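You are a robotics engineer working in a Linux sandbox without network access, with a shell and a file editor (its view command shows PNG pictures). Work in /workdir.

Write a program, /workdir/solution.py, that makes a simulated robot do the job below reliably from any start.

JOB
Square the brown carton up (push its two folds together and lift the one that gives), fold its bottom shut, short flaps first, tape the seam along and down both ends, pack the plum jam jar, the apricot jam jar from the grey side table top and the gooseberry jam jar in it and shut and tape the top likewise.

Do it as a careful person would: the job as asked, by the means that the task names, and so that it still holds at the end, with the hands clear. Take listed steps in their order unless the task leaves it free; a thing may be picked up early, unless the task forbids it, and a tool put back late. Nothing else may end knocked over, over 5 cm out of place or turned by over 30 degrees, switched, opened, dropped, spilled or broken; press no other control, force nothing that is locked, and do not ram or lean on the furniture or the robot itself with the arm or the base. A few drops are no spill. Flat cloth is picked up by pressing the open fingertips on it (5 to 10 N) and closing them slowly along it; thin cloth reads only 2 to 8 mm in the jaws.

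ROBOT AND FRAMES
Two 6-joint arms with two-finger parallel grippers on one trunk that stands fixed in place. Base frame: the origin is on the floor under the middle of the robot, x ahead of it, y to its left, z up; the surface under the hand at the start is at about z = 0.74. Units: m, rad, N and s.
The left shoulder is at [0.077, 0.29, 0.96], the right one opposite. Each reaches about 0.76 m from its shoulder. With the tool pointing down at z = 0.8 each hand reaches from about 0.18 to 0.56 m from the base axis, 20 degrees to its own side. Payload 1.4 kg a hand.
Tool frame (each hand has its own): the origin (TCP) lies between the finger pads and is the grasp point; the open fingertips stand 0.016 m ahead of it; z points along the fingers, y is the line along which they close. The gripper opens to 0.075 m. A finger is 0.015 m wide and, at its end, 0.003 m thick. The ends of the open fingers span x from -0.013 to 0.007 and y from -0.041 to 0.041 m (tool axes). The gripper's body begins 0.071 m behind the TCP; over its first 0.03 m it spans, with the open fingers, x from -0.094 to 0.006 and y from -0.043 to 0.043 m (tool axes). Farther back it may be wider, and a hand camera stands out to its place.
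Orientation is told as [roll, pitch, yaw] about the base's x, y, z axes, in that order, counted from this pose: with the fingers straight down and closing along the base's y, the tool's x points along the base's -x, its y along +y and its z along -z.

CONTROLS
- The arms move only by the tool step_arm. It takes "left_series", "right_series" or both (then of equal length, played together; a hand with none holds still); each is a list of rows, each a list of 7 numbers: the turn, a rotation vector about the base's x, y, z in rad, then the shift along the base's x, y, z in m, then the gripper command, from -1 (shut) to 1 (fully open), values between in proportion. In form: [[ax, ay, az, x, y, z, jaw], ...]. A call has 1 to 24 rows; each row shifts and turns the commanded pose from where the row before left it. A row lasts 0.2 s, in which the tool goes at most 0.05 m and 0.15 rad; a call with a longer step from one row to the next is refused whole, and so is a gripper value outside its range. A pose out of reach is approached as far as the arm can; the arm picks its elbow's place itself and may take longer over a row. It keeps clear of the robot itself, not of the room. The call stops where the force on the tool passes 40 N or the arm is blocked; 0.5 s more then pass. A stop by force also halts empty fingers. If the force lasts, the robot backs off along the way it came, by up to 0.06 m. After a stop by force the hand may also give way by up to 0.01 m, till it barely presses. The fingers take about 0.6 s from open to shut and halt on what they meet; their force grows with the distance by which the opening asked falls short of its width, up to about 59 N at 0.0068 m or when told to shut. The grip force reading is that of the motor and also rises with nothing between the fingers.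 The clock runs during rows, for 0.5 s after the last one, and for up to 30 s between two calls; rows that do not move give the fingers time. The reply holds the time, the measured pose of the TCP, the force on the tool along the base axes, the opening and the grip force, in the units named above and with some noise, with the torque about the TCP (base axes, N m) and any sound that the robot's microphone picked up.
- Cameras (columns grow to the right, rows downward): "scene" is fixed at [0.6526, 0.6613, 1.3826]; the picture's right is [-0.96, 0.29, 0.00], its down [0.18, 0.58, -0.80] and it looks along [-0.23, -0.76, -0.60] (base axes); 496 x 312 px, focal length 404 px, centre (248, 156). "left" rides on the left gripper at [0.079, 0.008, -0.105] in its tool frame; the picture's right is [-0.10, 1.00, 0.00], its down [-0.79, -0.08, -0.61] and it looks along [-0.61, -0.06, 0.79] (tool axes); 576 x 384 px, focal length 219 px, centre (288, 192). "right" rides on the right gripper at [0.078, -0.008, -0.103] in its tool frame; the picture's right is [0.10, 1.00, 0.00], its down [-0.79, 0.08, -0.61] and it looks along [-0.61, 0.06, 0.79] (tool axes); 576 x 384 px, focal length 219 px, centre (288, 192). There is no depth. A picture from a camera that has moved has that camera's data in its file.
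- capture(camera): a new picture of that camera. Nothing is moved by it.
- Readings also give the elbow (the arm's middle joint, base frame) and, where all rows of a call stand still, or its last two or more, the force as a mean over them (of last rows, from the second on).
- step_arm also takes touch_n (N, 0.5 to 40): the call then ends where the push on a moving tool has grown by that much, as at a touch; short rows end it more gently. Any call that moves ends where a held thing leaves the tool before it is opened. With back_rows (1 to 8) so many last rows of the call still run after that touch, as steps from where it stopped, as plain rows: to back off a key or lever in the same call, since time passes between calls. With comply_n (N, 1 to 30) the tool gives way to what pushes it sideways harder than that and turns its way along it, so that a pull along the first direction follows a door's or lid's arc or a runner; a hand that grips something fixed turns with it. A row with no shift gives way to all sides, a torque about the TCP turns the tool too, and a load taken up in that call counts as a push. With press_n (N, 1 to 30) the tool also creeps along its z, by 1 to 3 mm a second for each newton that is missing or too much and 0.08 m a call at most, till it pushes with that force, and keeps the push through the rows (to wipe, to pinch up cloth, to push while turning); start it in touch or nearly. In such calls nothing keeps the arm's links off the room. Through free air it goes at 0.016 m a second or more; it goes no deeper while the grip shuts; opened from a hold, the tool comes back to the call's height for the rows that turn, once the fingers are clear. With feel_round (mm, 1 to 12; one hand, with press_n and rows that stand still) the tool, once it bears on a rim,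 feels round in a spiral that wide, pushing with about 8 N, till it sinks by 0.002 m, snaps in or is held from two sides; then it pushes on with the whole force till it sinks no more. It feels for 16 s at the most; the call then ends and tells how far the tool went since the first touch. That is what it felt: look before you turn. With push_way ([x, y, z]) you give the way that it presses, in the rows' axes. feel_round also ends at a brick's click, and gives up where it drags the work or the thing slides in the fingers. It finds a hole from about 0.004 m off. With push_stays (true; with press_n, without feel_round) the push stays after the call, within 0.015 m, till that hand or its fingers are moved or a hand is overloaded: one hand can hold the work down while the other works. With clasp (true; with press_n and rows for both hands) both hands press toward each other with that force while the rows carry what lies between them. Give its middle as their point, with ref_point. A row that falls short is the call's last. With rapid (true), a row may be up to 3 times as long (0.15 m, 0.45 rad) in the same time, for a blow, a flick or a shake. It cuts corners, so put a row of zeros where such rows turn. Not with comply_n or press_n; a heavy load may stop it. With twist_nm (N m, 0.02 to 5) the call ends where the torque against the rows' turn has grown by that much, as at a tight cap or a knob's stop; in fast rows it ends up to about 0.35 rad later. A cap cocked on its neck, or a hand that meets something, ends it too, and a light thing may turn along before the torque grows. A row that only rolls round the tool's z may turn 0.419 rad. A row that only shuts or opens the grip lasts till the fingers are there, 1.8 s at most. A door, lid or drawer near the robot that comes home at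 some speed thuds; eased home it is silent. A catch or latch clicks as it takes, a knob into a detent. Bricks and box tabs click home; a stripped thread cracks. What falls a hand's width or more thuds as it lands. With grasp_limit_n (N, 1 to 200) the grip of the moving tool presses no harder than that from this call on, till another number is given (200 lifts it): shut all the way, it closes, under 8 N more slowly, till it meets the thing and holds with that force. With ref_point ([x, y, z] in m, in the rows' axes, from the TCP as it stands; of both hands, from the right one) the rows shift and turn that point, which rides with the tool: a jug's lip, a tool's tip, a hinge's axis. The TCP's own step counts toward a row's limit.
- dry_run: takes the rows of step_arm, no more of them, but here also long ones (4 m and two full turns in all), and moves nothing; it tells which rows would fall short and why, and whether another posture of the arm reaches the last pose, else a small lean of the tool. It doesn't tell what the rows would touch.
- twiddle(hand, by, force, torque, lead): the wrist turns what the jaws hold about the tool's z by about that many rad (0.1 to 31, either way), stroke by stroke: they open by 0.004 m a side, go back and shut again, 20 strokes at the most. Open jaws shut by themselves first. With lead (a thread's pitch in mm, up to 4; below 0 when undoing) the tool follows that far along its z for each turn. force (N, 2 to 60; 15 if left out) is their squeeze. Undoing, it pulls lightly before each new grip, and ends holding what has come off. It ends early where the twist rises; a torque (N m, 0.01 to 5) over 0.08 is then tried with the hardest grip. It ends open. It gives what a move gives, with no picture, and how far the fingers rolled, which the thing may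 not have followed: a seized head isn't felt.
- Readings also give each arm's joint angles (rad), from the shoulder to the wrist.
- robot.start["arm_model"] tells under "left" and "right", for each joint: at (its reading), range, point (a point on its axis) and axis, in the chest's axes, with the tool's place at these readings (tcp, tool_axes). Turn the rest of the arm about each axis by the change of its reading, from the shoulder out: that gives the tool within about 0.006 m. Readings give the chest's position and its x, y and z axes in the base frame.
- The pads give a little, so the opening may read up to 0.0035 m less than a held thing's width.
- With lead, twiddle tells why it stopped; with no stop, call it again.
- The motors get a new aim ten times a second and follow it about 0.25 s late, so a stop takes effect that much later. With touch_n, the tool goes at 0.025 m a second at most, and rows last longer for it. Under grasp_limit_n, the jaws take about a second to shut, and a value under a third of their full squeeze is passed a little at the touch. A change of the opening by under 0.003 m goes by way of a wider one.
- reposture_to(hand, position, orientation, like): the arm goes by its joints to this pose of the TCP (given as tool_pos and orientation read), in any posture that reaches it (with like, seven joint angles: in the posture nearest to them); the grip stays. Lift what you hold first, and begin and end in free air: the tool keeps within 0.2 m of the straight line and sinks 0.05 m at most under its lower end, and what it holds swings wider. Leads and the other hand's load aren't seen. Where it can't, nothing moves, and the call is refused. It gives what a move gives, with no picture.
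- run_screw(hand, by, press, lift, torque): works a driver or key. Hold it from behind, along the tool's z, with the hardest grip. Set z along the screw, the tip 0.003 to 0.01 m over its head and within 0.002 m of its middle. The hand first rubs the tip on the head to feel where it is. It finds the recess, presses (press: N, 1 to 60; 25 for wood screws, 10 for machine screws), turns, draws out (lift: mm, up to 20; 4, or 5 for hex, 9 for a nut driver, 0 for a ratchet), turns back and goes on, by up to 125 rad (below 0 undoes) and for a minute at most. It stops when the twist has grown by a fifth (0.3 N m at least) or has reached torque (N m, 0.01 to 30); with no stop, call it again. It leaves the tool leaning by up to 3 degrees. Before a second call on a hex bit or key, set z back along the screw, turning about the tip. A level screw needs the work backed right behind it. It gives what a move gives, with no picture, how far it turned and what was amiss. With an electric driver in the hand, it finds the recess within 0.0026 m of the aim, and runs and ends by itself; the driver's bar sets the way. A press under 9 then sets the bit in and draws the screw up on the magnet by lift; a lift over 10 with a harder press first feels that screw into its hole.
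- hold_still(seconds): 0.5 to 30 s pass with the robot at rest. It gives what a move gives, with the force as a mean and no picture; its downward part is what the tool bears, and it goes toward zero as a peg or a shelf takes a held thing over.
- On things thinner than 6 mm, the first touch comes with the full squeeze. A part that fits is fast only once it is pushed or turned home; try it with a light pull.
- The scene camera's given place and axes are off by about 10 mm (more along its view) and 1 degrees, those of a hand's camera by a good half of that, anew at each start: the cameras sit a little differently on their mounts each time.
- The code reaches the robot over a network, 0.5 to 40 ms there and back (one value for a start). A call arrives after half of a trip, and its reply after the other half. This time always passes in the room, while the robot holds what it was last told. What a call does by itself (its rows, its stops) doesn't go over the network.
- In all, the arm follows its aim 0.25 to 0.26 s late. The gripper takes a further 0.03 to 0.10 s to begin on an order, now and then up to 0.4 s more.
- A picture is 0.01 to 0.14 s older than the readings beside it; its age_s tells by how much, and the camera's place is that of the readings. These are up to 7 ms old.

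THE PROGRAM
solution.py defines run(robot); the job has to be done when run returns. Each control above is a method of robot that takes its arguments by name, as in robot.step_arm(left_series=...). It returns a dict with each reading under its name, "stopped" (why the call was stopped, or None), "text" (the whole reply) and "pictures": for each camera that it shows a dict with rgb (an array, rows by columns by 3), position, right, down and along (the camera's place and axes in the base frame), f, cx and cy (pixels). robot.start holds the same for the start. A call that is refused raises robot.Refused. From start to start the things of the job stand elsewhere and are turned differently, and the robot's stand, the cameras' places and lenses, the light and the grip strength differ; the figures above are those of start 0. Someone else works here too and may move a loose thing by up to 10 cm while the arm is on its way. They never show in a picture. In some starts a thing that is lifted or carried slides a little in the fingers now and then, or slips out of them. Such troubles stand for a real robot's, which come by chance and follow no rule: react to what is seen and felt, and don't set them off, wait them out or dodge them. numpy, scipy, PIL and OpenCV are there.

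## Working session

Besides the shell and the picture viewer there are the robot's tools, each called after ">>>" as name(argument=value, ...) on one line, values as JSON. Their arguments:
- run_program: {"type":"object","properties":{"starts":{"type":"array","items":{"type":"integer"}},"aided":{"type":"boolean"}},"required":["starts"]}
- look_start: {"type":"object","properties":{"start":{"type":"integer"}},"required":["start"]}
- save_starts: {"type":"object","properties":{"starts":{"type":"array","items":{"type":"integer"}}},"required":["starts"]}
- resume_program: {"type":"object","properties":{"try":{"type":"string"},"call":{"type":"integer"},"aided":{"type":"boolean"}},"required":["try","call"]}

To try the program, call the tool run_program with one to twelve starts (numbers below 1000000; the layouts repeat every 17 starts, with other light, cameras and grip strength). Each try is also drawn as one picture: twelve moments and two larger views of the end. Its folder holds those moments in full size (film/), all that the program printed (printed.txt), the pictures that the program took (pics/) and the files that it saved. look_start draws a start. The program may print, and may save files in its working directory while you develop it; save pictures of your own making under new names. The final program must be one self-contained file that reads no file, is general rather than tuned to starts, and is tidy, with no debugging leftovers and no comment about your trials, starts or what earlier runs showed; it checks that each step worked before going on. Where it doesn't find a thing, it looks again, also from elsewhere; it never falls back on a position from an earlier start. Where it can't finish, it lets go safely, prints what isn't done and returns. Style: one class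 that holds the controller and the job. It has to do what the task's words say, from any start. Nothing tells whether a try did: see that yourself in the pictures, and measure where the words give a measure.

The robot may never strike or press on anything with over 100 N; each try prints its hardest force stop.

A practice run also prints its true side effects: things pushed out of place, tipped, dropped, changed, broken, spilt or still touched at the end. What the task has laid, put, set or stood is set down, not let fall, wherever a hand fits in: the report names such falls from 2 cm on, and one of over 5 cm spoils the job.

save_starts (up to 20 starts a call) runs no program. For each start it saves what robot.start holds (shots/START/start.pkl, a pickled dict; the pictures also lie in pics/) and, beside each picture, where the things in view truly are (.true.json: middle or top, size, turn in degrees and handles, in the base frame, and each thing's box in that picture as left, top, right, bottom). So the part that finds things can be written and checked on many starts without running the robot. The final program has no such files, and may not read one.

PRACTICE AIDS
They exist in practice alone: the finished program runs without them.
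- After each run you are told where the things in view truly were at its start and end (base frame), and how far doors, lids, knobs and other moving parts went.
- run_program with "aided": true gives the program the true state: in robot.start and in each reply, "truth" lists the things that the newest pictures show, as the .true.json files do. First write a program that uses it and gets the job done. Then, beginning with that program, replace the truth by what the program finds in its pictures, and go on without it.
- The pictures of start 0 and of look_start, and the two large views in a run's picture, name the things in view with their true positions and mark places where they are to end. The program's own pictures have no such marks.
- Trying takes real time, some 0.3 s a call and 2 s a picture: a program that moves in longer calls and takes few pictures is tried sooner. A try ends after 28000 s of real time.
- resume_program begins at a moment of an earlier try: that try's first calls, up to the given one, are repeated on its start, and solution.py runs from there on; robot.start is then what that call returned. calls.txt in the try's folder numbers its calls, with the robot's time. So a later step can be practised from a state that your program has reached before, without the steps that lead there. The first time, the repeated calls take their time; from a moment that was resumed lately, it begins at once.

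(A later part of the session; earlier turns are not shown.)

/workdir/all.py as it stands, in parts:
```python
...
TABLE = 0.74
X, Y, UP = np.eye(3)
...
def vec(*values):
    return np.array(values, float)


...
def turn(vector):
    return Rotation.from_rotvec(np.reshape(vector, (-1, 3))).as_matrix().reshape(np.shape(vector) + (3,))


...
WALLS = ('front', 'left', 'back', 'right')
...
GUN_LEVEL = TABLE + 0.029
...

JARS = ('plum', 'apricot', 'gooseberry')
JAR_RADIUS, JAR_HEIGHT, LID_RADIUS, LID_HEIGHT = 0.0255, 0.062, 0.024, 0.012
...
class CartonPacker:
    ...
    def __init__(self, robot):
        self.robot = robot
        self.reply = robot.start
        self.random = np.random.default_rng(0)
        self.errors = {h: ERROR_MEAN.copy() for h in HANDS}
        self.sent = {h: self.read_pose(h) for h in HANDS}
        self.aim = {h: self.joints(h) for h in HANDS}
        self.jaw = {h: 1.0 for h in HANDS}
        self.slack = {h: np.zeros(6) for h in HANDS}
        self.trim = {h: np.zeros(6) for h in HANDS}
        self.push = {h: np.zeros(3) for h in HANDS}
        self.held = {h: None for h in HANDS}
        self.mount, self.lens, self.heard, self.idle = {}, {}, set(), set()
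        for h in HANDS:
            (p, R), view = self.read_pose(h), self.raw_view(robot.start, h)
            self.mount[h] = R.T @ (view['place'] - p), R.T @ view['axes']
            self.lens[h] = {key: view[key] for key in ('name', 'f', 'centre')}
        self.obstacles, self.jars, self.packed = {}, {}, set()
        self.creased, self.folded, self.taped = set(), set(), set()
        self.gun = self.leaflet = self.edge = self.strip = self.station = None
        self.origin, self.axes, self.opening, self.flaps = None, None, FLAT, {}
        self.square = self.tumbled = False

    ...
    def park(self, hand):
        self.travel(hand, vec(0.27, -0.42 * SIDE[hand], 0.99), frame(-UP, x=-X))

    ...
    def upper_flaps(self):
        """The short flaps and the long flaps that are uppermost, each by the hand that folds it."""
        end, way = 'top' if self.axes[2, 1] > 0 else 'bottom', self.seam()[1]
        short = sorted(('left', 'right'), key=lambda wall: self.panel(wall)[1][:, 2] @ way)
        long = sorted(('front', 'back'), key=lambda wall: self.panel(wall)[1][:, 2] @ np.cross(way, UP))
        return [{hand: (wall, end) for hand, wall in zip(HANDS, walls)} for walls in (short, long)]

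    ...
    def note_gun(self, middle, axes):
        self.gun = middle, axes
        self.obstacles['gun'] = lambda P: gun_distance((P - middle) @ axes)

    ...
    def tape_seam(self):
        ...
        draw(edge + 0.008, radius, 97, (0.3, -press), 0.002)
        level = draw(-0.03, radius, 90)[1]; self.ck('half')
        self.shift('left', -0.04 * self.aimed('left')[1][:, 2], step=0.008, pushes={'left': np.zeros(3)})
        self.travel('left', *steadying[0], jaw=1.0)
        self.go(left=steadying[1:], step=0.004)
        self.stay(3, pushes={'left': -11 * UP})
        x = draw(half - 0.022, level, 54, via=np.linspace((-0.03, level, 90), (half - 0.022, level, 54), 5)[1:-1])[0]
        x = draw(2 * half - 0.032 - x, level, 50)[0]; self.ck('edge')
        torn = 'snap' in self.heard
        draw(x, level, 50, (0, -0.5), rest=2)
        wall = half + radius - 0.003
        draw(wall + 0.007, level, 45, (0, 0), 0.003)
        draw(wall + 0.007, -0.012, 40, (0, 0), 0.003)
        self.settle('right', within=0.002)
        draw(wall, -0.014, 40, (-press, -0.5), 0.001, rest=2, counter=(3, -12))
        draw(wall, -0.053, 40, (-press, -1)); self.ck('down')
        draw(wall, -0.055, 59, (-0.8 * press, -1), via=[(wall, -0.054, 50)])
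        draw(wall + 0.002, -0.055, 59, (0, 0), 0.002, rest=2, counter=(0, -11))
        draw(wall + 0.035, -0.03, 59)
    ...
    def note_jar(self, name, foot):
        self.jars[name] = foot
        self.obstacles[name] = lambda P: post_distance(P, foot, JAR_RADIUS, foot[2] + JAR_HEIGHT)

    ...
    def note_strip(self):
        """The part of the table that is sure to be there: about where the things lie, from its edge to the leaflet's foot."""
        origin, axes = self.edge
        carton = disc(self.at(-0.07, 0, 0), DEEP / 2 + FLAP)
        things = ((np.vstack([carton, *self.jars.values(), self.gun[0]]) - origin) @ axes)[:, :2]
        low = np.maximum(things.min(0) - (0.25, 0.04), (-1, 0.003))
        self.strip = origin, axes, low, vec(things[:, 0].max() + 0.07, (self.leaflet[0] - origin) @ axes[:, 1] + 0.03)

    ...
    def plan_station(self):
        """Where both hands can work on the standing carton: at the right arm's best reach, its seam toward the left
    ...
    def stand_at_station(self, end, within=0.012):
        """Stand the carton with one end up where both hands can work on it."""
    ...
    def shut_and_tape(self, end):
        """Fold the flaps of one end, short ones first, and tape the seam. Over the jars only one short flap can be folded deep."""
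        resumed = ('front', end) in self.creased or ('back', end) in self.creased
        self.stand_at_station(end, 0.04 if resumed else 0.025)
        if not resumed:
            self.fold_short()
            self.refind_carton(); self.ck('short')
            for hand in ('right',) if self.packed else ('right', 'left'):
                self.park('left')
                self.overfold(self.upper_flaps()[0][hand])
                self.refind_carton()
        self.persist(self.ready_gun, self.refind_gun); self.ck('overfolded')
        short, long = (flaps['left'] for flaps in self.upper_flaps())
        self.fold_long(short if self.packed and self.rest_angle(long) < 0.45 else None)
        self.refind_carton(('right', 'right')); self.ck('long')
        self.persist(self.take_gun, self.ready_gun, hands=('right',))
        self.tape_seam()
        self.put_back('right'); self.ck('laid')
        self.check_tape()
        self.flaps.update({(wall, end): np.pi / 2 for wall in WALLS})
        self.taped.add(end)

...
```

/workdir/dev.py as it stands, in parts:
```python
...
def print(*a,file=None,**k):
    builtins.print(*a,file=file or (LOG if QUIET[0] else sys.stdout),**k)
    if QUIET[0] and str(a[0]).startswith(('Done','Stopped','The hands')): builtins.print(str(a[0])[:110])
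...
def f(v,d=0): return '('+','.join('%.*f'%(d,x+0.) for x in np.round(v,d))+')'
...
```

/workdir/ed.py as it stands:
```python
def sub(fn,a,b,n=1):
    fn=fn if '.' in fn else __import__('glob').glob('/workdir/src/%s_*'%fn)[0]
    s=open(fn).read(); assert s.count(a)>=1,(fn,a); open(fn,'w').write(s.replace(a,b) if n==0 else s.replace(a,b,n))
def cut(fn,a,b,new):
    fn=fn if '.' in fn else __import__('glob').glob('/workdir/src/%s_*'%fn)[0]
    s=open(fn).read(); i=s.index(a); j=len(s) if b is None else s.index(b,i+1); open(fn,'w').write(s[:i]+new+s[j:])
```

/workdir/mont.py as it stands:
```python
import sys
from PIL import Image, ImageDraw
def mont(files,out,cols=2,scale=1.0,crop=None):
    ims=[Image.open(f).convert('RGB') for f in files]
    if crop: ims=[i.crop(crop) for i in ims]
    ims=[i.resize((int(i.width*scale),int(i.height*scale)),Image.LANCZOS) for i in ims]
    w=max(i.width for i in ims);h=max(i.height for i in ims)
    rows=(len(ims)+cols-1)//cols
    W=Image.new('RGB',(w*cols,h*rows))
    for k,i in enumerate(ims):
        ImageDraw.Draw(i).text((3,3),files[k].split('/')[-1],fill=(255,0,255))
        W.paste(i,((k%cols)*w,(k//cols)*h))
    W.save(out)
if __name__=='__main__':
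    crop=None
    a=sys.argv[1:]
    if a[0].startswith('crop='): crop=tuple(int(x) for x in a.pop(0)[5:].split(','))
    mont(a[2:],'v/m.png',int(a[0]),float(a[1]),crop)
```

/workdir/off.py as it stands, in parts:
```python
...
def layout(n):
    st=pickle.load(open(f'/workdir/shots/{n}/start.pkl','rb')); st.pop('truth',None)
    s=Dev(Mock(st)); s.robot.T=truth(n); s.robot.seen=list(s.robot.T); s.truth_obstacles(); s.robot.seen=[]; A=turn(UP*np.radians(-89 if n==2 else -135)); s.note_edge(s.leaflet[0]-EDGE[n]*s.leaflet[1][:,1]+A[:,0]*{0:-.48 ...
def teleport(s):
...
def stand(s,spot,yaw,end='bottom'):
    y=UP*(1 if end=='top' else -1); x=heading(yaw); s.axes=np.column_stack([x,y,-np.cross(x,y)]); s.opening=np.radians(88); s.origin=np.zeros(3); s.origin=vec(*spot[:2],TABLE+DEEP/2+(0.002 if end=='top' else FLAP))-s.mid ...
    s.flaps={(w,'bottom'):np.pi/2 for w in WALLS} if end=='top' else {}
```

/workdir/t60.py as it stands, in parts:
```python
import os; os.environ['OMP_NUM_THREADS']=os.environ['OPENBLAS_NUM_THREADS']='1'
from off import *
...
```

View /workdir/runs/092_start77/film.png

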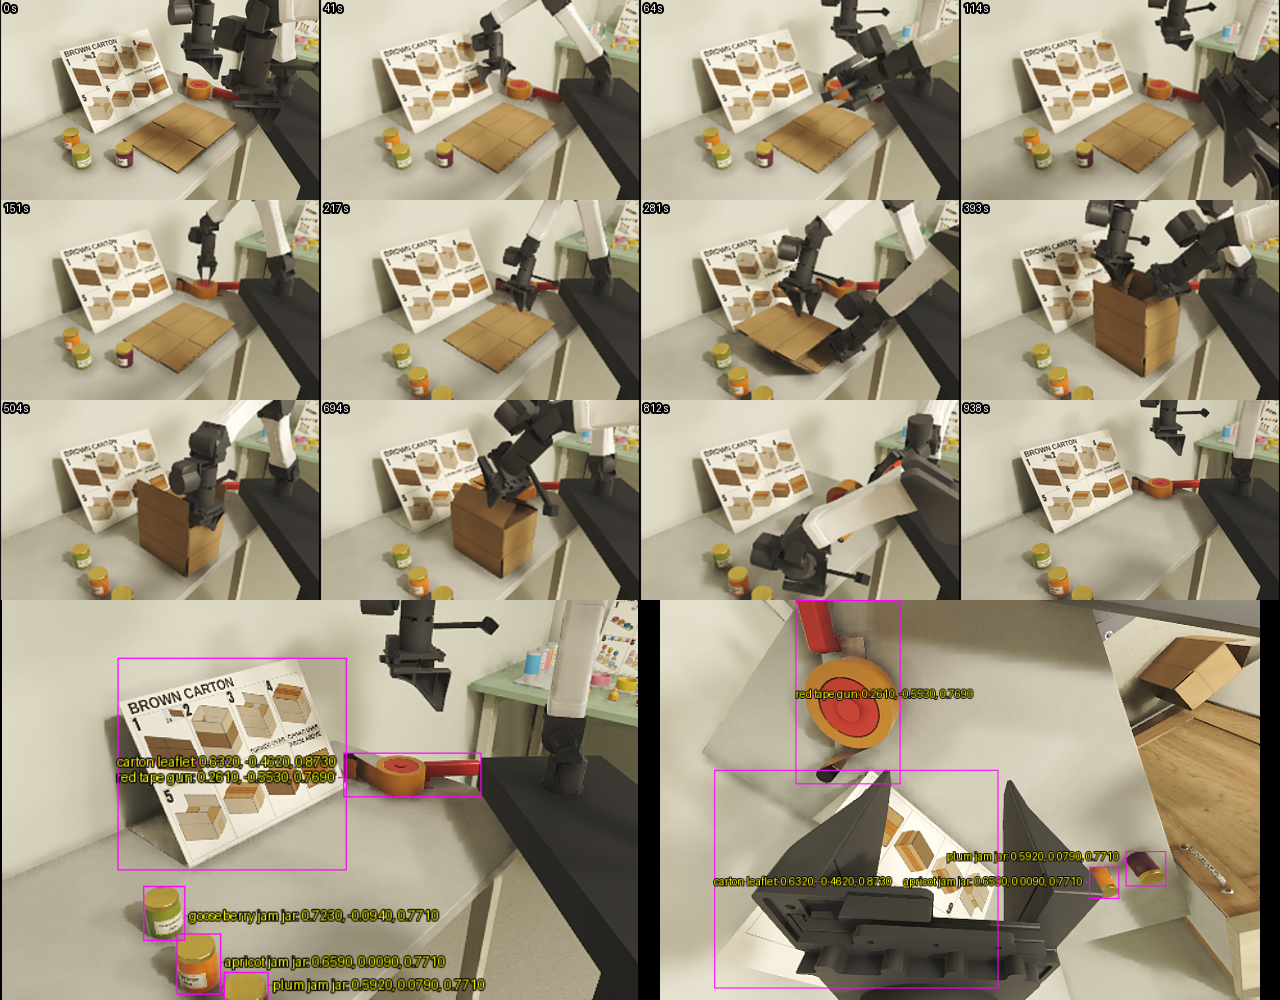

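View /workdir/runs/092_start82/film.png

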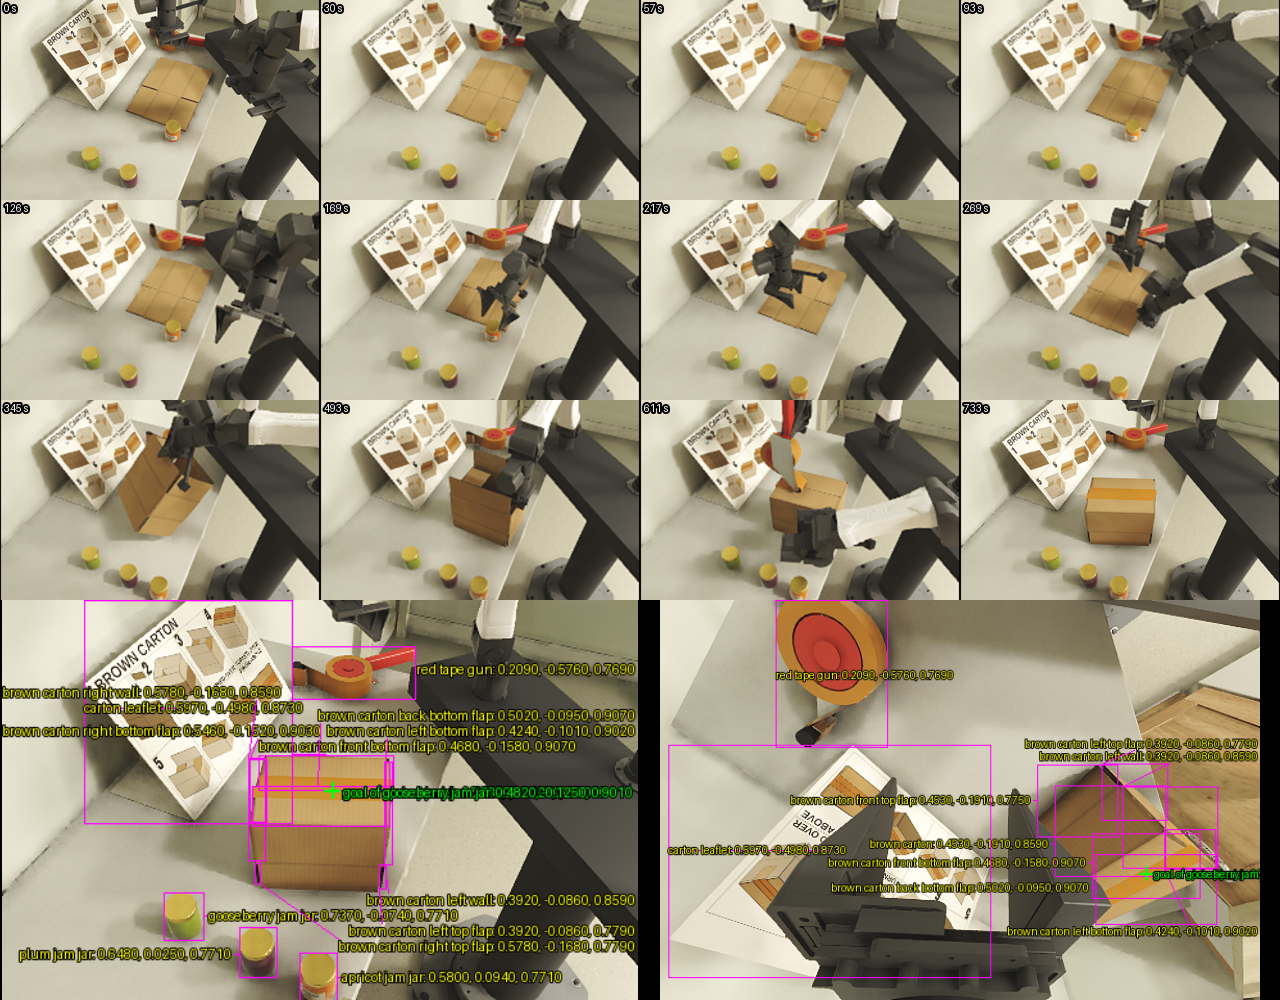

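```bash
cd /workdir && cat src/e_flaps.py; sed -n 118,150p src/d_carton.py; tail -75 runs/092_start82/calls.txt | awk '{printf "%s %s %s; ", $1,$2,substr($4,1,4)}'
```

```text
    # ------------------------------------------------------------ flaps

    def seam(self):
        """Middle of the upper face, and the direction along it from the right hand's end to the left hand's."""
        along = self.axes[:, 0]
        return self.middle() + (DEEP + CARD) / 2 * UP, along * np.sign(along @ (shoulder('left') - self.middle()))

    def upper_flaps(self):
        """The short flaps and the long flaps that are uppermost, each by the hand that folds it."""
        end, way = 'top' if self.axes[2, 1] > 0 else 'bottom', self.seam()[1]
        short = sorted(('left', 'right'), key=lambda wall: self.panel(wall)[1][:, 2] @ way)
        long = sorted(('front', 'back'), key=lambda wall: self.panel(wall)[1][:, 2] @ np.cross(way, UP))
        return [{hand: (wall, end) for hand, wall in zip(HANDS, walls)} for walls in (short, long)]

    def rest_angle(self, name):
        """Where a flap stands by itself. Its outline does not tell a half shut flap from a shut one, but it cannot stay shut."""
        seen = np.pi / 2 if name in self.folded else self.flaps.get(name, 0) if name in self.creased else 0.0
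        return np.clip(seen, 0, SPRINGBACK * np.pi / 2)

    def flap_axes(self, name, angle):
        return self.axes @ carton_panels(self.opening, {name: angle})[name][1]

    def plan_stroke(self, hand, name, angles, aside, leans, cost, flaps, other=None, radius=0.057, widths=PADS_APART):
        """Poses at which the outer pad holds a flap at each angle. The candidates (rows) lean ahead and sideways."""
        along, _, inward = self.panel(name[0])[1].T
        origin, axes = carton_panels(self.opening, {name: angles})[name][:2]
        _, out, inner = np.moveaxis(self.axes @ axes, -1, 0)
        ahead, sideways, flip = (np.broadcast_to(a, (len(cost), len(angles)))[..., None] for a in leans)
        R = frame(np.tan(ahead) * inward + np.tan(sideways) * along - UP, y=flip * (inward * np.cos(ahead) + UP * np.sin(ahead)))
        lead = CARD / 2 + 0.008 * np.abs(np.sum(R[..., 0] * inner, -1)) + 0.003 * np.maximum(-np.sum(flip * R[..., 1] * inner, -1), 0)
        p = self.at(*origin) + radius * out + aside - lead[..., None] * inner - spin(R, TIP - flip * Y * np.reshape(widths, (-1, 1)) / 2)
        i = self.choose(f'the {" ".join(name)} flap', hand, p, R, cost, np.max(widths), 0.006, tips=False, other=other,
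                        flaps=flaps, ignore=['arm'] if other is None else [])
        print('stroke',hand,name,f(np.r_[ahead[i,-1],sideways[i,-1],flip[i,-1]],1))
        return list(zip(p[i], R[i]))

    def straddle(self, plans):
        """Bring the fingers down wide on both sides of upright flaps, and narrow them for the stroke."""
        for hand, ((p, R), *_) in plans.items():
            self.travel(hand, p + 0.035 * UP, R, jaw=jaw_for(0.056))
        self.confirm_carton(hand)
        self.go(**{h: plan[:1] for h, plan in plans.items()}, step=0.007)
        if max((self.pose(h)[0] - self.aimed(h)[0]) @ UP for h in plans) > 0.008:
            raise Unfinished('a finger came down on the edge of a flap')
        self.settle(*plans)
        self.stay(3, jaws={h: jaw_for(PADS_APART) for h in plans})

    def flap_pushes(self, names, angles, rests, force):
        """The pushes that hold flaps at some angles off their rests. Those of two hands cancel, so that the carton stays put."""
        shares = {h: np.interp((angles[h] - rests[h]) / (1 + rests[h] / 0.4), np.radians([-5, 0, 6, 20]), [0, 0.2, 0.6, 1]) for h in names}
        pushes = {h: force * shares[h] * self.flap_axes(names[h], angles[h])[:, 2] for h in names}
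        if len(names) == 2:
            h = max(names, key=angles.get)
            out, limit = self.flap_axes(names[h], angles[h])[:, 1], 0.45 * np.linalg.norm(pushes[h])
            pushes[h] = pushes[h] + out * np.clip(-sum(pushes.values())[:2] @ out[:2] / (out[:2] @ out[:2] + 0.1), -limit, limit)
            levers = {h: self.aimed(h)[0] + self.aimed(h)[1] @ TIP - self.middle() for h in names}
            twist = sum(np.cross(levers[h], pushes[h])[2] for h in names)
            apart = sum(abs(levers[h] @ self.panel(names[h][0])[1][:, 2]) for h in names)
            for h in names:
                limit = 0.3 * np.linalg.norm(pushes[h])
                pushes[h] = pushes[h] + np.cross(UP, self.panel(names[h][0])[1][:, 2]) * np.clip(twist / apart, -limit, limit)
        return pushes

    def strokes(self, names, angles, plans, force, steps, braced=False):
        """Push flaps through planned steps. The hands wait for each other, and add to their pushes what they lag.
        Where the left hand braces the carton, it pushes back against the right one."""
        def reached(hand, k):
            return angles[hand][k] - self.lag(hand) @ self.flap_axes(names[hand], angles[hand][k])[:, 2] / 0.057

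        extra, bearing_down = {h: np.zeros(3) for h in names}, self.push['left'] * UP
        bent = {h: self.rest_angle(names[h]) / SPRINGBACK for h in names}
        self.creased.update(names.values())
        for k in steps:
            planned = self.flap_pushes(names, {h: angles[h][k] for h in names}, {h: angles[h][1] for h in names}, force)
            for _ in range(6):
                poses, pushes = {h: plans[h][k:k + 1] for h in names}, {h: planned[h] + extra[h] for h in names}
                if braced:
                    poses['left'], pushes['left'] = [self.aimed('left')], bearing_down - pushes['right'] * (0.85, 0.85, 0)
                self.go(**poses, step=0.004, pushes=pushes)
                print('   ',k,*['%s %d>%d'%(h[0],np.degrees(angles[h][k]),np.degrees(reached(h,k)))+f(self.lag(h)@self.flap_axes(names[h],angles[h][k])*1000)+f(extra[h]@self.flap_axes(names[h],angles[h][k]),1) for h in names],f(self.lag('left')@self.axes*1000) if braced else '',file=LOG); self.probe(names)
                for h in names:
                    if reached(h, k) > max(angles[h][k], bent[h] + 0.07) + 0.4:
                        raise Slipped(f'the {h} finger slipped off its flap')
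                    extra[h] += 0.7 * self.missing_push(h)
                    extra[h] /= max(1, np.linalg.norm(extra[h]) / (0.9 * force + 2))
                late = any(reached(h, k) < min(angles[h][k] - 0.08, 1.36) for h in names)
                if not late and all(np.linalg.norm(self.lag(h)) < 0.008 or angles[h][k] > 1.3 for h in names):
                    break
            if late:
                self.stay(2, pushes={h: np.zeros(3) for h in HANDS})
                self.back_out(angles, {h: plans[h] for h in names}, k)
                raise Unfinished('a flap does not give')
            self.flaps.update({names[h]: SPRINGBACK * max(angles[h][k], bent[h]) for h in names})

    def back_out(self, angles, plans, k):
        """Go back from a step of the stroke as far as the flaps spring back, and lift the fingers off them."""
        sprung = max(min(np.searchsorted(angles[h], SPRINGBACK * angles[h][k]) for h in plans) - 1, 0)
        self.go(**{h: plan[sprung:k + 1][::-1] + [(plan[sprung][0] + 0.015 * UP, plan[sprung][1])] for h, plan in plans.items()},
                step=0.008, pushes={h: np.zeros(3) for h in plans})

    def fold_short(self):
        """Fold both short flaps at once. They spring half way back."""
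        names = self.upper_flaps()[0]
        angles = np.radians([-5, 0, 6, 13, 20, 28, 37, 47, 58, 70, 80, 90, 99])
        flaps, plans, other = {name: np.maximum(angles, 0) for name in names.values()}, {}, None
        for hand in ('right', 'left'):
            ahead, sideways, flip = grid(np.arange(0.2, 1.05, 0.1) if hand == 'left' else [0.0], np.arange(-0.9, 0.91, 0.1), (-1, 1))
            aside = np.clip(0.05 * (self.opening - np.pi / 2), -0.01, 0.01) * self.panel(names[hand][0])[1][:, 0]
            plans[hand] = self.plan_stroke(hand, names[hand], angles, aside, (ahead[:, None], sideways[:, None], flip[:, None]),
                                           np.abs(ahead - 0.6) + 0.5 * np.abs(sideways), flaps, other)
            other = np.array([self.posture(hand, *pose) for pose in plans[hand]])
        self.straddle(plans)
        self.strokes(names, {h: angles for h in HANDS}, plans, 4.5, range(1, len(angles)))
        self.back_out({h: angles for h in HANDS}, plans, len(angles) - 2)

    def overfold(self, name):
        """Pinch a half folded short flap against its wall, so far that it springs back to shut."""
        along, _, inward = self.panel(name[0])[1].T
        angles = np.radians([40, 55, 70, 85, 100, 115, 130, 140, 155])
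        radii = vec(0.065, 0.06, 0.06, 0.06, 0.06, 0.058, 0.055, 0.052, 0.05)
        reach, heights = radii * np.sin(angles), radii * np.cos(angles) + 0.003
        widths = np.minimum(0.075, reach + CARD + vec(1, 1, 1, 1, 1, 0.01, 0.004, 0, 0))
        sideways, flip, ease = grid(np.arange(-0.3, 0.31, 0.1), (-1, 1), np.arange(0, 0.5, 0.1))
        R = frame(np.tan(sideways)[:, None] * along - UP, y=flip[:, None] * inward)[:, None]
        tips = (self.panel(name)[0] + (reach + CARD / 2)[:, None] * inward + heights[:, None] * UP
                + 0.035 * np.sign(R[..., 0] @ along)[..., None] * along)
        outward = unit(np.cross(tips - shoulder('right'), UP)) * (ease[:, None] * np.maximum(heights, 0) / heights[0])[..., None]
        R = turn(outward) @ R
        p = tips - spin(R, TIP + (flip[:, None] * widths / 2)[..., None] * Y)
        i = self.choose(f'the {" ".join(name)} flap', 'right', p, R, np.abs(sideways) + 0.7 * ease, 0.075, ignore=['carton'])
        path = list(zip(p[i], R[i])); print('pinch',sideways[i],flip[i],ease[i])
        self.travel('right', path[0][0] + 0.005 * UP, path[0][1], jaw=1.0)
        self.go(right=path[:1], step=0.008)
        self.settle('right')
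        self.go(right=path[1:5], step=0.005, pushes={'right': -3 * UP})
        for pose, width, force in zip(path[5:], widths[5:], (3, 3, 1.5, 1.5)):
            self.go(right=[pose], step=0.005, jaws={'right': jaw_for(width)}, pushes={'right': -force * UP}, rest=1)
        self.robot.hold_still(seconds=20)
        self.go(right=path[4:5], step=0.008, jaws={'right': 1.0}, pushes={'right': np.zeros(3)})
        self.go(right=[path[2], (path[0][0] + 0.005 * UP, path[0][1])], step=0.012)
        self.flaps[name] = np.pi / 2

    def plan_long(self, names, short, in_turn):
        """The angles and poses of both hands' strokes on the long flaps, and the poses at which the left hand braces the carton first."""
        way = self.seam()[1]
        rests = {h: self.rest_angle(name) * in_turn for h, name in names.items()}
        near, far = (rests[h] + np.radians(steps) * (1 - rests[h] / (np.pi / 2) * (np.array(steps) > 0)) for h, steps in LONG_STROKES.items())
        wait = len(near) * in_turn
        angles = {'right': np.r_[near, [np.pi / 2] * (wait + len(far) - len(near))], 'left': far}
        flaps, plans = {short: np.radians(106)} if short else {}, {}
        sense = np.sign(self.panel(names['left'][0])[1][:, 0] @ way)
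        sideways, flip = grid(np.arange(0.4, 1.15, 0.1), (-1, 1))
        at_root = np.arange(len(far) + (0 if short else wait)) < (0 if short else wait)
        held = np.r_[[far[1]] * at_root.sum(), far]
        flaps.update({names['right']: np.maximum(angles['right'][-len(held):], 0),
                      names['left']: np.where(at_root, np.pi / 2, np.maximum(held, 0))})
        left = self.plan_stroke('left', names['left'], held, np.where(at_root, 0.055, 0.065)[:, None] * way,
                                (0.0, -sense * sideways[:, None], flip[:, None]), np.abs(sideways - 0.9), flaps, None,
                                np.where(at_root, 0.025, 0.057)[:, None], np.where(at_root, BRACE, PADS_APART))
        bracing, plans['left'] = left[:-len(far)], left[-len(far):]
        other = np.array([self.aim['left']] * (wait - len(bracing)) + [self.posture('left', *pose) for pose in left])
        flaps.update({names['right']: np.maximum(angles['right'], 0), names['left']: np.maximum(np.r_[[far[1]] * wait, far], 0)})
        ahead, sideways, flip = grid(np.arange(0.2, 1.05, 0.1), np.arange(-0.3, 0.71, 0.1), (-1, 1))
        share = np.interp(angles['right'], np.radians([0, 60]), [0.3, 1])
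        plans['right'] = self.plan_stroke('right', names['right'], angles['right'], (0.02 if short else 0.037) * way,
                                          (ahead[:, None] * share, -sense * sideways[:, None], flip[:, None]),
                                          np.abs(ahead - 0.5) + np.abs(sideways - (0.4 if short else 0.2)), flaps, other, 0.054,
                                          np.where(angles['right'] < np.pi / 2, PADS_APART, 0))
        if short:
            flaps.update({names['right']: np.maximum(near, 0) * (near < 0.9), names['left']: far[1]})
            bracing = self.plan_pressing(short, flaps, np.array([self.posture('right', *pose) for pose in plans['right'][:wait]]))
        return angles, plans, bracing

    def fold_long(self, short=None):
        """Fold both long flaps, the near one ahead, and keep them down under the two fingertips of the left hand.
        They are folded in turn, the left hand bracing the carton first, where a short flap has to be pressed down
        till the near flap covers it, or where they are bent unevenly, so that the pushes on them would not cancel."""
        names, across = self.upper_flaps()[1], np.cross(self.seam()[1], UP)
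        self.creased.update(name for name in names.values() if self.flaps.get(name, 0) > 0.45)
        in_turn = bool(short or set(names.values()) & (self.creased - self.folded)); print('long',f(np.degrees([self.flaps.get(n,0) for n in names.values()])),in_turn)
        angles, plans, bracing = self.plan_long(names, short, in_turn)
        if short:
            self.travel('left', *bracing[0], jaw=jaw_for(BRACE))
            self.confirm_carton('left')
            self.go(left=bracing[1:2], step=0.007)
            self.go(left=bracing[2:], step=0.005, pushes={'left': -5 * UP})
            self.stay(4, pushes={'left': -14 * UP - across}); self.show('left')
            self.flaps[short] = np.pi / 2
        elif in_turn:
            self.straddle({'left': plans['left']})
            self.go(left=bracing[:1], step=0.005, jaws={'left': jaw_for(BRACE)})
            self.settle('left', tries=2); self.show('left')
        moving, first = {h: names[h] for h in (('right',) if in_turn else HANDS)}, len(LONG_STROKES['right'])
        self.straddle({h: plans[h] for h in moving})
        self.strokes(moving, angles, plans, 7.0, range(1, first), in_turn)
        self.go(right=plans['right'][-1:], step=0.003, jaws={'right': -1.0}, pushes={'right': -9 * UP + 2 * across})
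        self.flaps[names['right']] = np.pi / 2
        if in_turn:
            self.stay(2, pushes={'left': np.zeros(3)})
        if short:
            self.go(left=bracing[1::-1], step=0.008)
            self.straddle({'left': plans['left']})
        elif in_turn:
            self.go(left=plans['left'][:1], step=0.005, jaws={'left': jaw_for(PADS_APART)})
            self.settle('left', tries=2)
        self.stay(3, pushes={'right': -17 * UP + 3.5 * across})
        self.strokes({'left': names['left']}, angles, plans, 7.0, range(1 if in_turn else first, len(angles['left']) - 1))
        self.go(left=plans['left'][-1:], step=0.003, pushes={'left': -13 * UP}, rest=1); self.show(*HANDS); self.spy('left')
        if self.lag('left') @ UP > 0.014:
            raise Unfinished('the left hand did not come to rest on the shut flaps')
        self.flaps[names['left']] = np.pi / 2
        self.folded.update(names.values())
        p, R = plans['right'][-1]
        self.go(right=[(p - 0.06 * R[:, 2], R)], step=0.01, pushes={'right': np.zeros(3)})
        p, R = plans['left'][-1]
        turns = turn(np.arange(0, 0.6, 0.05)[:, None] * unit(np.cross(R[:, 2], -UP))) @ R
        places = p + R @ TIP - turns @ TIP
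        i = self.choose('the seam', 'left', places[:, None], turns[:, None], 3 * np.abs(turns[:, 2, 2] + 0.89), PADS_APART, ignore=['carton', 'arm']); print('steep',np.arccos(-turns[i,2,2]))
        self.go(left=[(places[i], turns[i])], swing=0.05); self.show('left')

    def plan_pressing(self, name, flaps, other):
        """Poses at which the left fingers, astride the far flap, take a half folded short flap down onto the jars,
        and then brace the carton: the inner finger on that flap, the outer one on the far wall."""
        way, angles = self.seam()[1], np.radians([25, 25, 50, 70, 90, 106])
        across = np.cross(way, UP)
        off = SHORT / 2 + CARD - BRACE / 2 + vec(1, 1, 1, 0.7, 0.3, 0) * (BRACE - CARD) / 2
        tips = self.panel(name)[0] + 0.05 * self.flap_axes(name, angles)[..., 1] + off[:, None] * across + 0.005 * UP
        tips[0] += 0.035 * UP
        tilt, flip = grid(np.arange(0.1, 0.9, 0.1), (-1, 1))
        R = frame(-np.tan(tilt)[:, None] * way - UP, y=flip[:, None] * across)[:, None]
        p = tips[np.minimum(np.arange(len(other)), len(tips) - 1)] - R @ TIP
        i = self.choose(f'the {" ".join(name)} flap', 'left', p, R, 2 * np.abs(tilt - 0.35), BRACE, 0.012, tips=False, other=other, flaps=flaps)
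        print('press',tilt[i],flip[i])
        return [(tip - R[i, 0] @ TIP, R[i, 0]) for tip in tips]
        return self.at(*origin), self.axes @ axes

    def corners(self):
        return self.origin + np.vstack(carton_pieces(self.opening, self.flaps)) @ self.axes.T

    def flap_grips(self, hand, name):
        """Poses at which the fingers can pinch a flap by its edge, and their costs."""
        crease, axes = self.panel(name)
        along, out, inner = axes.T
        askew, flip, aside = (a[:, None] for a in grid(np.arange(-0.9, 0.91, 0.1), (-1, 1), (-0.03, 0, 0.03)))
        p, R = crease + 0.055 * out + aside * along, frame(np.tan(askew) * along - out, y=flip * inner)
        shape = hand_balls(hand, 0.056)
        free = (self.carton_distance(p[:, None] + shape[:, :3] @ np.swapaxes(R, 1, 2)) - shape[:, 3]).min(1) > 0.003
        return p[free], R[free], (0.5 * np.abs(askew) + 3 * np.abs(aside))[free, 0]

    def carry_carton(self, end, spot, direction):
        """Take the carton by a flap of one end and stand it with that end up, at a spot, its long side in a direction."""
        middle, corners = self.middle(), self.corners()
        out = self.axes[:, 1] * (1 if end == 'top' else -1)
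        rise = np.arccos(np.clip(out[2], -1, 1)) * unit(np.cross(out, UP))
        risen = vec(0, 0.25, 0.5, 0.75, 1, 1, 1)[:, None]
        lift = vec(0, 0.012, 0.025, 0.03, 0.03, 0.02, 0) * (0 if self.packed else 1 if out[2] < 0.7 else 0.5)
        nearest = (direction - bearing(turn(rise) @ self.axes[:, 0]) + np.pi / 2) % np.pi - np.pi / 2
        holds = [(wall, 0.0) for wall in WALLS]
        if abs(out[2]) < 0.5:
            holds += product([max(WALLS, key=lambda wall: self.panel(wall)[0][2])], (0.15, 0.3, 0.45, 0.6))
        plans = []
        for yaw, moved in product((nearest, nearest - np.sign(nearest) * np.pi), (vec(0, 0, 0, 0.2, 0.6, 1, 1), vec(0, 0.1, 0.4, 0.7, 0.9, 1, 1))):
            M = turn(moved[:, None] * yaw * UP) @ turn(risen * rise)
            swung = (corners - middle) @ np.swapaxes(M, 1, 2)
            centres = middle + moved[:, None] * (vec(*spot[:2], 0) - middle)
            centres[:, 2] = TABLE + lift - swung[..., 2].min(1)
            squeeze = min([0.015] + [distance(centres[1:, None] + swung[1:]).min() for distance in self.obstacles.values()])
348 587.3 step; 349 588.1 step; 350 589.8 step; 351 592.3 step; 352 595.5 step; 353 596.8 step; 354 598.4 step; 355 601.5 step; 356 603.4 step; 357 607.4 step; 358 609.5 step; 359 610.8 step; 360 616.1 step; 361 621.5 step; 362 623.2 step; 363 624.6 step; 364 628.1 step; 365 631.1 step; 366 633.6 step; 367 635.7 step; 368 638.9 step; 369 640.2 step; 370 642.5 step; 371 644.1 step; 372 647.7 step; 373 652.5 step; 374 653.6 step; 375 655.0 step; 376 657.1 step; 377 663.1 step; 378 665.5 step; 379 667.8 step; 380 668.8 step; 381 670.3 step; 382 671.6 step; 383 675.0 step; 384 675.7 step; 385 675.8 capt; 386 679.3 step; 387 680.0 step; 388 680.1 capt; 389 681.7 step; 390 684.2 step; 391 685.8 step; 392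 688.3 step; 393 690.7 step; 394 691.4 step; 395 691.5 capt; 396 693.8 step; 397 694.6 step; 398 694.6 capt; 399 696.1 step; 400 698.9 step; 401 700.6 step; 402 702.8 step; 403 703.5 step; 404 703.5 capt; 405 705.6 step; 406 706.3 step; 407 706.4 capt; 408 707.9 step; 409 709.6 step; 410 711.0 step; 411 713.5 step; 412 714.2 step; 413 714.3 capt; 414 716.4 step; 415 717.1 step; 416 717.2 capt; 417 718.7 step; 418 720.4 step; 419 722.2 step; 420 725.5 step; 421 730.9 step; 422 733.0 step; 
```

```bash
cd /workdir && P=runs/092_start82/pics; Q=runs/092_start77/pics; python mont.py 3 0.9 $P/374_right.png $P/386_right.png $P/429_left.png $P/433_right.png $P/452_right.png $P/458_left.png $Q/453_left.png $Q/456_right.png $Q/464_right.png $Q/511_right.png $Q/514_right.png $Q/531_right.png && cp v/m.png v/a.png; python - <<'E'
import glob,os
for s in (82,84,76,77):
    L=[l.split() for l in open(f'/workdir/runs/092_start{s}/calls.txt') if l[0].isdigit()]
    caps=[i for i,l in enumerate(L) if l[3]=='capture']
    for a,b in zip(caps,caps[1:]):
        if b-a>38:
            print(s,L[a][0],L[a][1],' '.join('%.1f'%(float(L[i][1])-float(L[i-1][1])) for i in range(a+1,b)))
E
grep -n "ROLLER\b\|ROLLER_RADIUS\|BLADE" src/b_things.py
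```

```text
82 287 516.0 1.8 0.7 0.7 0.9 0.7 1.3 1.0 0.9 1.0 0.9 1.0 0.9 0.7 0.8 0.7 0.8 0.9 1.0 0.9 1.0 1.1 1.2 1.5 1.1 1.0 0.7 0.8 0.7 0.7 1.0 0.9 1.0 0.8 0.7 1.4 1.7 2.0 3.4 0.7
82 344 583.8 1.2 0.8 0.8 0.7 0.8 1.7 2.5 3.2 1.3 1.6 3.1 1.9 4.0 2.1 1.3 5.3 5.4 1.7 1.4 3.5 3.0 2.5 2.1 3.2 1.3 2.3 1.6 3.6 4.8 1.1 1.4 2.1 6.0 2.4 2.3 1.0 1.5 1.3 3.4 0.7
84 343 610.6 1.3 0.7 0.7 0.7 0.7 1.8 2.5 2.3 1.3 1.6 3.9 1.7 4.7 2.1 1.1 5.4 5.3 1.7 1.2 3.3 3.1 0.7 0.7 2.6 2.1 3.1 1.4 2.3 1.5 5.2 4.8 6.9 2.7 2.3 1.0 2.3 1.2 5.4 1.3 0.7
76 365 640.3 1.2 0.7 0.7 1.7 2.5 2.5 1.4 1.7 3.7 1.5 4.5 2.1 1.1 5.4 5.3 1.9 1.3 3.3 2.9 0.7 0.7 2.5 2.2 3.1 1.3 2.3 1.7 3.4 4.7 6.7 5.2 1.9 2.4 0.9 1.5 1.3 2.8 0.7
76 729 1236.4 1.2 0.7 0.7 0.7 0.7 1.7 2.5 2.4 1.3 1.5 4.1 1.5 3.2 2.1 1.3 5.4 5.3 1.7 1.1 3.1 2.9 0.7 0.8 2.5 2.1 3.1 1.3 2.3 1.5 3.9 4.7 6.1 4.3 2.3 0.9 1.5 1.1 3.2 0.7
77 359 625.3 1.6 0.7 0.8 0.7 1.3 0.9 0.9 0.7 0.7 0.8 0.7 0.7 0.7 0.7 0.8 0.9 1.0 1.5 0.9 1.9 0.8 0.7 1.1 0.9 0.7 0.7 1.0 0.9 0.9 0.9 0.7 0.8 0.7 0.7 0.9 0.9 1.0 0.9 0.9 1.6 1.1 2.2 1.7 1.3 1.5 2.5 2.7 4.0 0.7
77 419 698.7 1.6 0.7 0.7 0.7 0.7 1.4 0.9 0.7 0.9 0.7 0.8 0.9 0.9 0.7 1.0 1.0 0.9 1.0 0.7 0.9 0.9 0.9 1.2 1.1 1.5 1.1 1.0 0.7 0.7 0.7 0.7 0.8 0.9 0.9 0.7 0.7 0.8 0.7 0.9 1.8 1.1 1.7 2.0 3.9 0.7
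77 484 775.7 1.2 0.7 0.7 0.7 1.7 2.5 2.2 1.3 1.5 4.2 1.7 3.6 2.1 1.1 5.4 5.3 0.7 1.3 1.1 3.6 1.7 0.7 0.7 0.7 0.7 2.6 2.1 3.1 1.3 2.4 1.5 4.4 4.7 1.1 1.4 2.1 6.0 3.8 2.3 0.9 1.5 1.3 5.2 0.7
60:ROLL, ROLLER, ROLLER_RADIUS = vec(0.035, 0.007, 0), vec(0.142, -0.05, 0), 0.012
62:                     + [(*(ROLLER + z * UP), 0.014) for z in (-0.016, 0.016)] + [(0.11, -0.04, 0, 0.026)]
```

View /workdir/v/a.png

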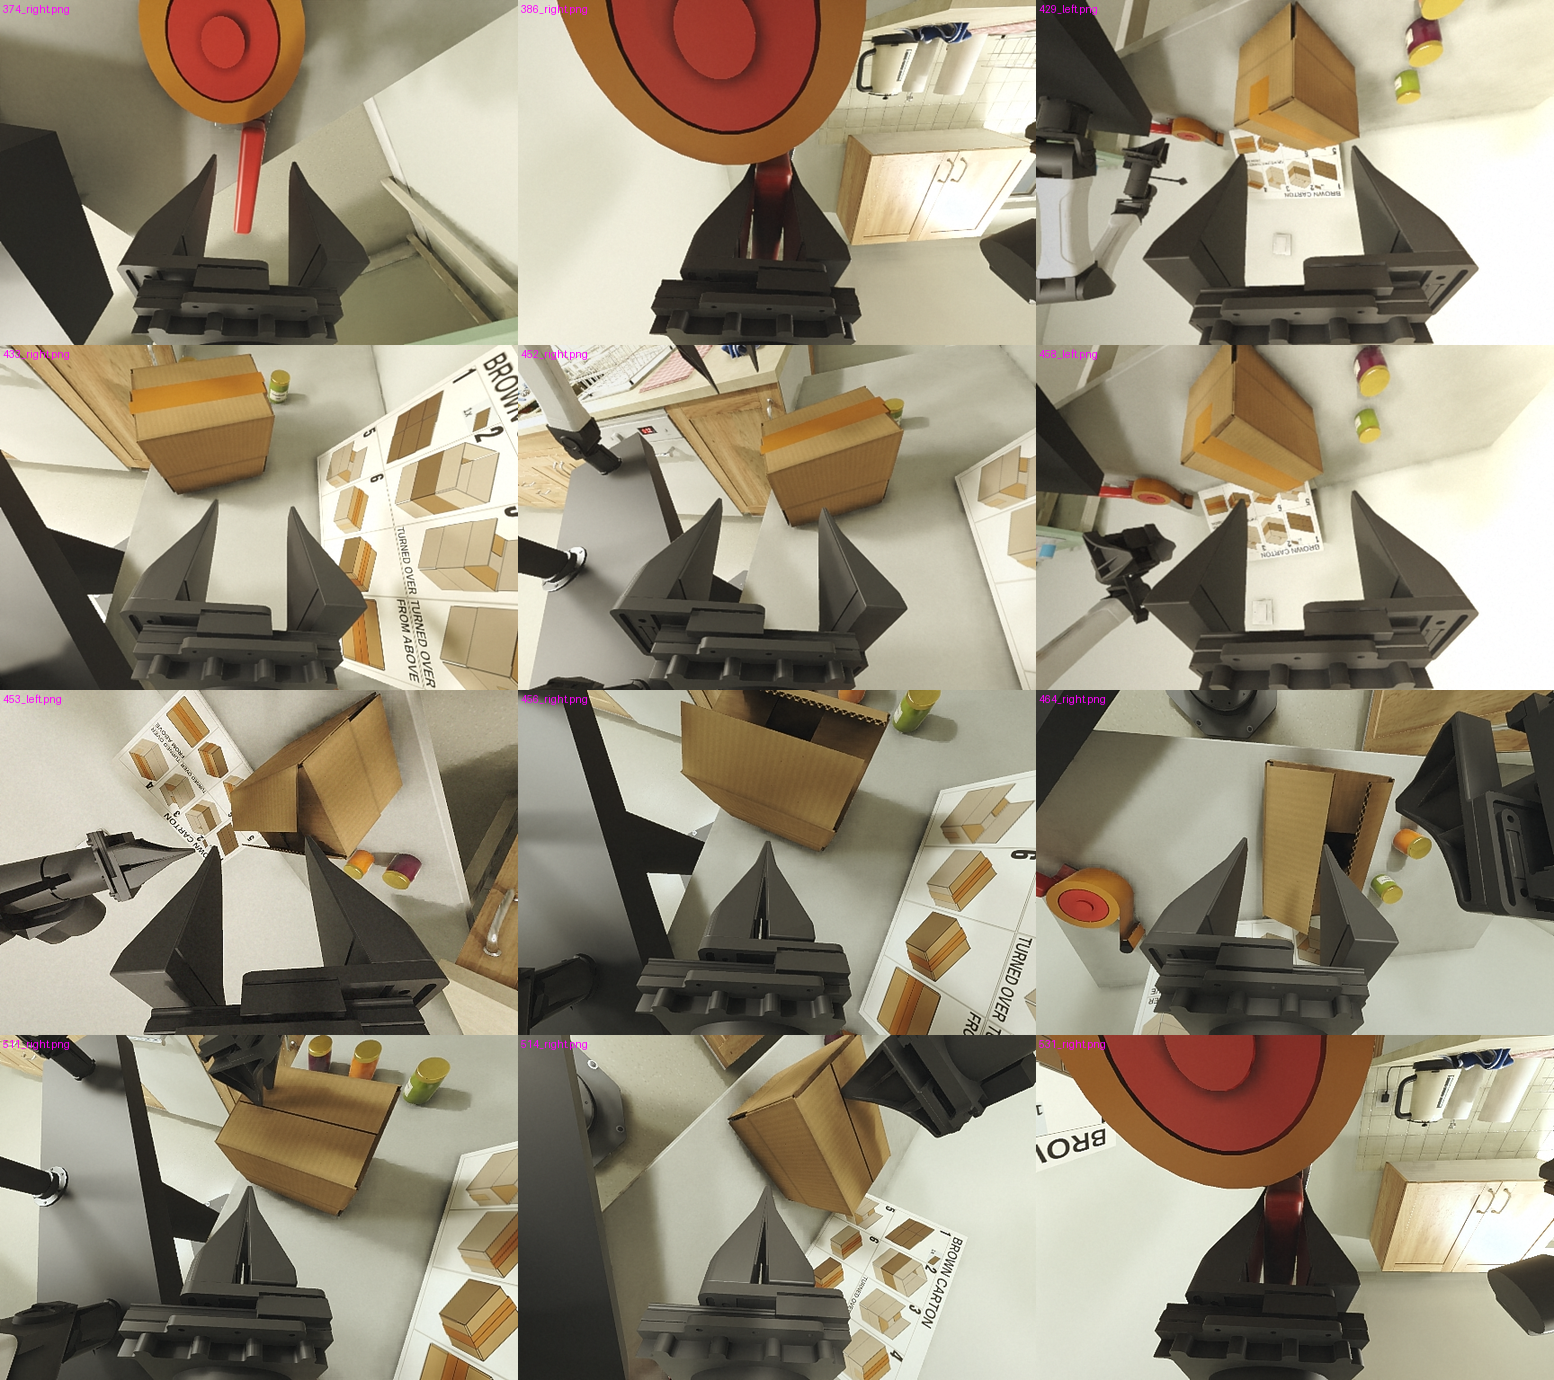

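```bash
cd /workdir && ls runs/092_start77/film; python mont.py 2 1.0 $(ls runs/092_start77/film/*.png | sed -n 10,11p) $(ls runs/092_start82/film/*.png | sed -n 11,12p) && cp v/m.png v/a.png; sed -n '484,512p' runs/092_start77/calls.txt | awk '{printf "%s %s; ", $1,$2}'
python - <<'E'
from ed import *
sub('c',"self.creased, self.folded, self.taped = set(), set(), set()","self.creased, self.folded, self.stuck, self.taped = set(), set(), set(), set()")
sub('f',"""        torn = 'snap' in self.heard
""","""        torn = 'snap' in self.heard
        self.stuck.update(self.upper_flaps()[1].values())
""")
sub('k',"""        self.stand_at_station(end, 0.04 if resumed else 0.025)
""","""        self.stand_at_station(end, 0.1 if ('front', end) in self.stuck else 0.04 if resumed else 0.025)
""")
sub('k','''Over the jars only one short flap can be folded deep."""''','''Over the jars only one short flap can be folded deep.
        Once tape holds the flaps there is none to carry the carton by, so a second strip is laid where it stands."""''')
E
cat > t61.py <<'E'
import os; os.environ['OMP_NUM_THREADS']=os.environ['OPENBLAS_NUM_THREADS']='1'
from off import *
import io,contextlib,traceback
for spot,yaw in (((0.485,-0.127),-24),((0.46,-0.14),-30),((0.44,-0.12),-68)):
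  b=io.StringIO()
  with contextlib.redirect_stdout(b):
    s=layout(14); s.stuck=set(); s.ck=lambda k:None; s.park('left'); s.park('right'); s.note_strip(); s.plan_station(); teleport(s)
    stand(s,spot,np.radians(yaw),'bottom'); s.square=True
    s.note_jar('plum',vec(0.648,0.025,TABLE)); s.note_jar('apricot',vec(.58,.094,TABLE)); s.note_jar('gooseberry',vec(.737,-.074,TABLE))
    s.note_gun(vec(0.209,-0.576,GUN_LEVEL),turn(np.radians(2)*UP)) if False else None
    s.flaps={(w,'bottom'):np.pi/2 for w in WALLS}
    for st in (s.creased,s.folded,s.stuck): st.update({('front','bottom'),('back','bottom')})
    try: s.shut_and_tape('bottom'); r='taped'; s.stand_at_station('top'); r='turned'
    except Exception as e: r='FAIL '+repr(e)+' '+' '.join(x.name for x in traceback.extract_tb(sys.exc_info()[2])[1:])
  print(spot,yaw,f(s.station[0],3),'%.0f'%np.degrees(s.station[1]),r)
E
timeout 100 python t61.py
```

```text
00_0s.png
01_41s.png
02_64s.png
03_114s.png
04_151s.png
05_217s.png
06_281s.png
07_393s.png
08_504s.png
09_694s.png
10_812s.png
11_938s.png
484 775.7; 485 776.9; 486 777.6; 487 778.3; 488 779.0; 489 780.7; 490 783.2; 491 785.4; 492 786.7; 493 788.2; 494 792.4; 495 794.1; 496 797.7; 497 799.8; 498 800.9; 499 806.3; 500 811.6; 501 812.3; 502 813.6; 503 814.7; 504 818.3; 505 820.0; 506 820.7; 507 821.4; 508 822.1; 509 822.8; 510 825.4; 511 827.5; 512 830.6; (0.485, -0.127) -24 (0.452,-0.149,0.740) 131 FAIL Unfinished('the tape did not catch on the end wall') shut_and_tape tape_seam
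(0.46, -0.14) -30 (0.452,-0.149,0.740) 131 FAIL Unfinished('the tape did not catch on the end wall') shut_and_tape tape_seam
(0.44, -0.12) -68 (0.452,-0.149,0.740) 131 FAIL Unfinished('the far flap, beside the gun, is out of reach') shut_and_tape tape_seam plan_steadying choose
```

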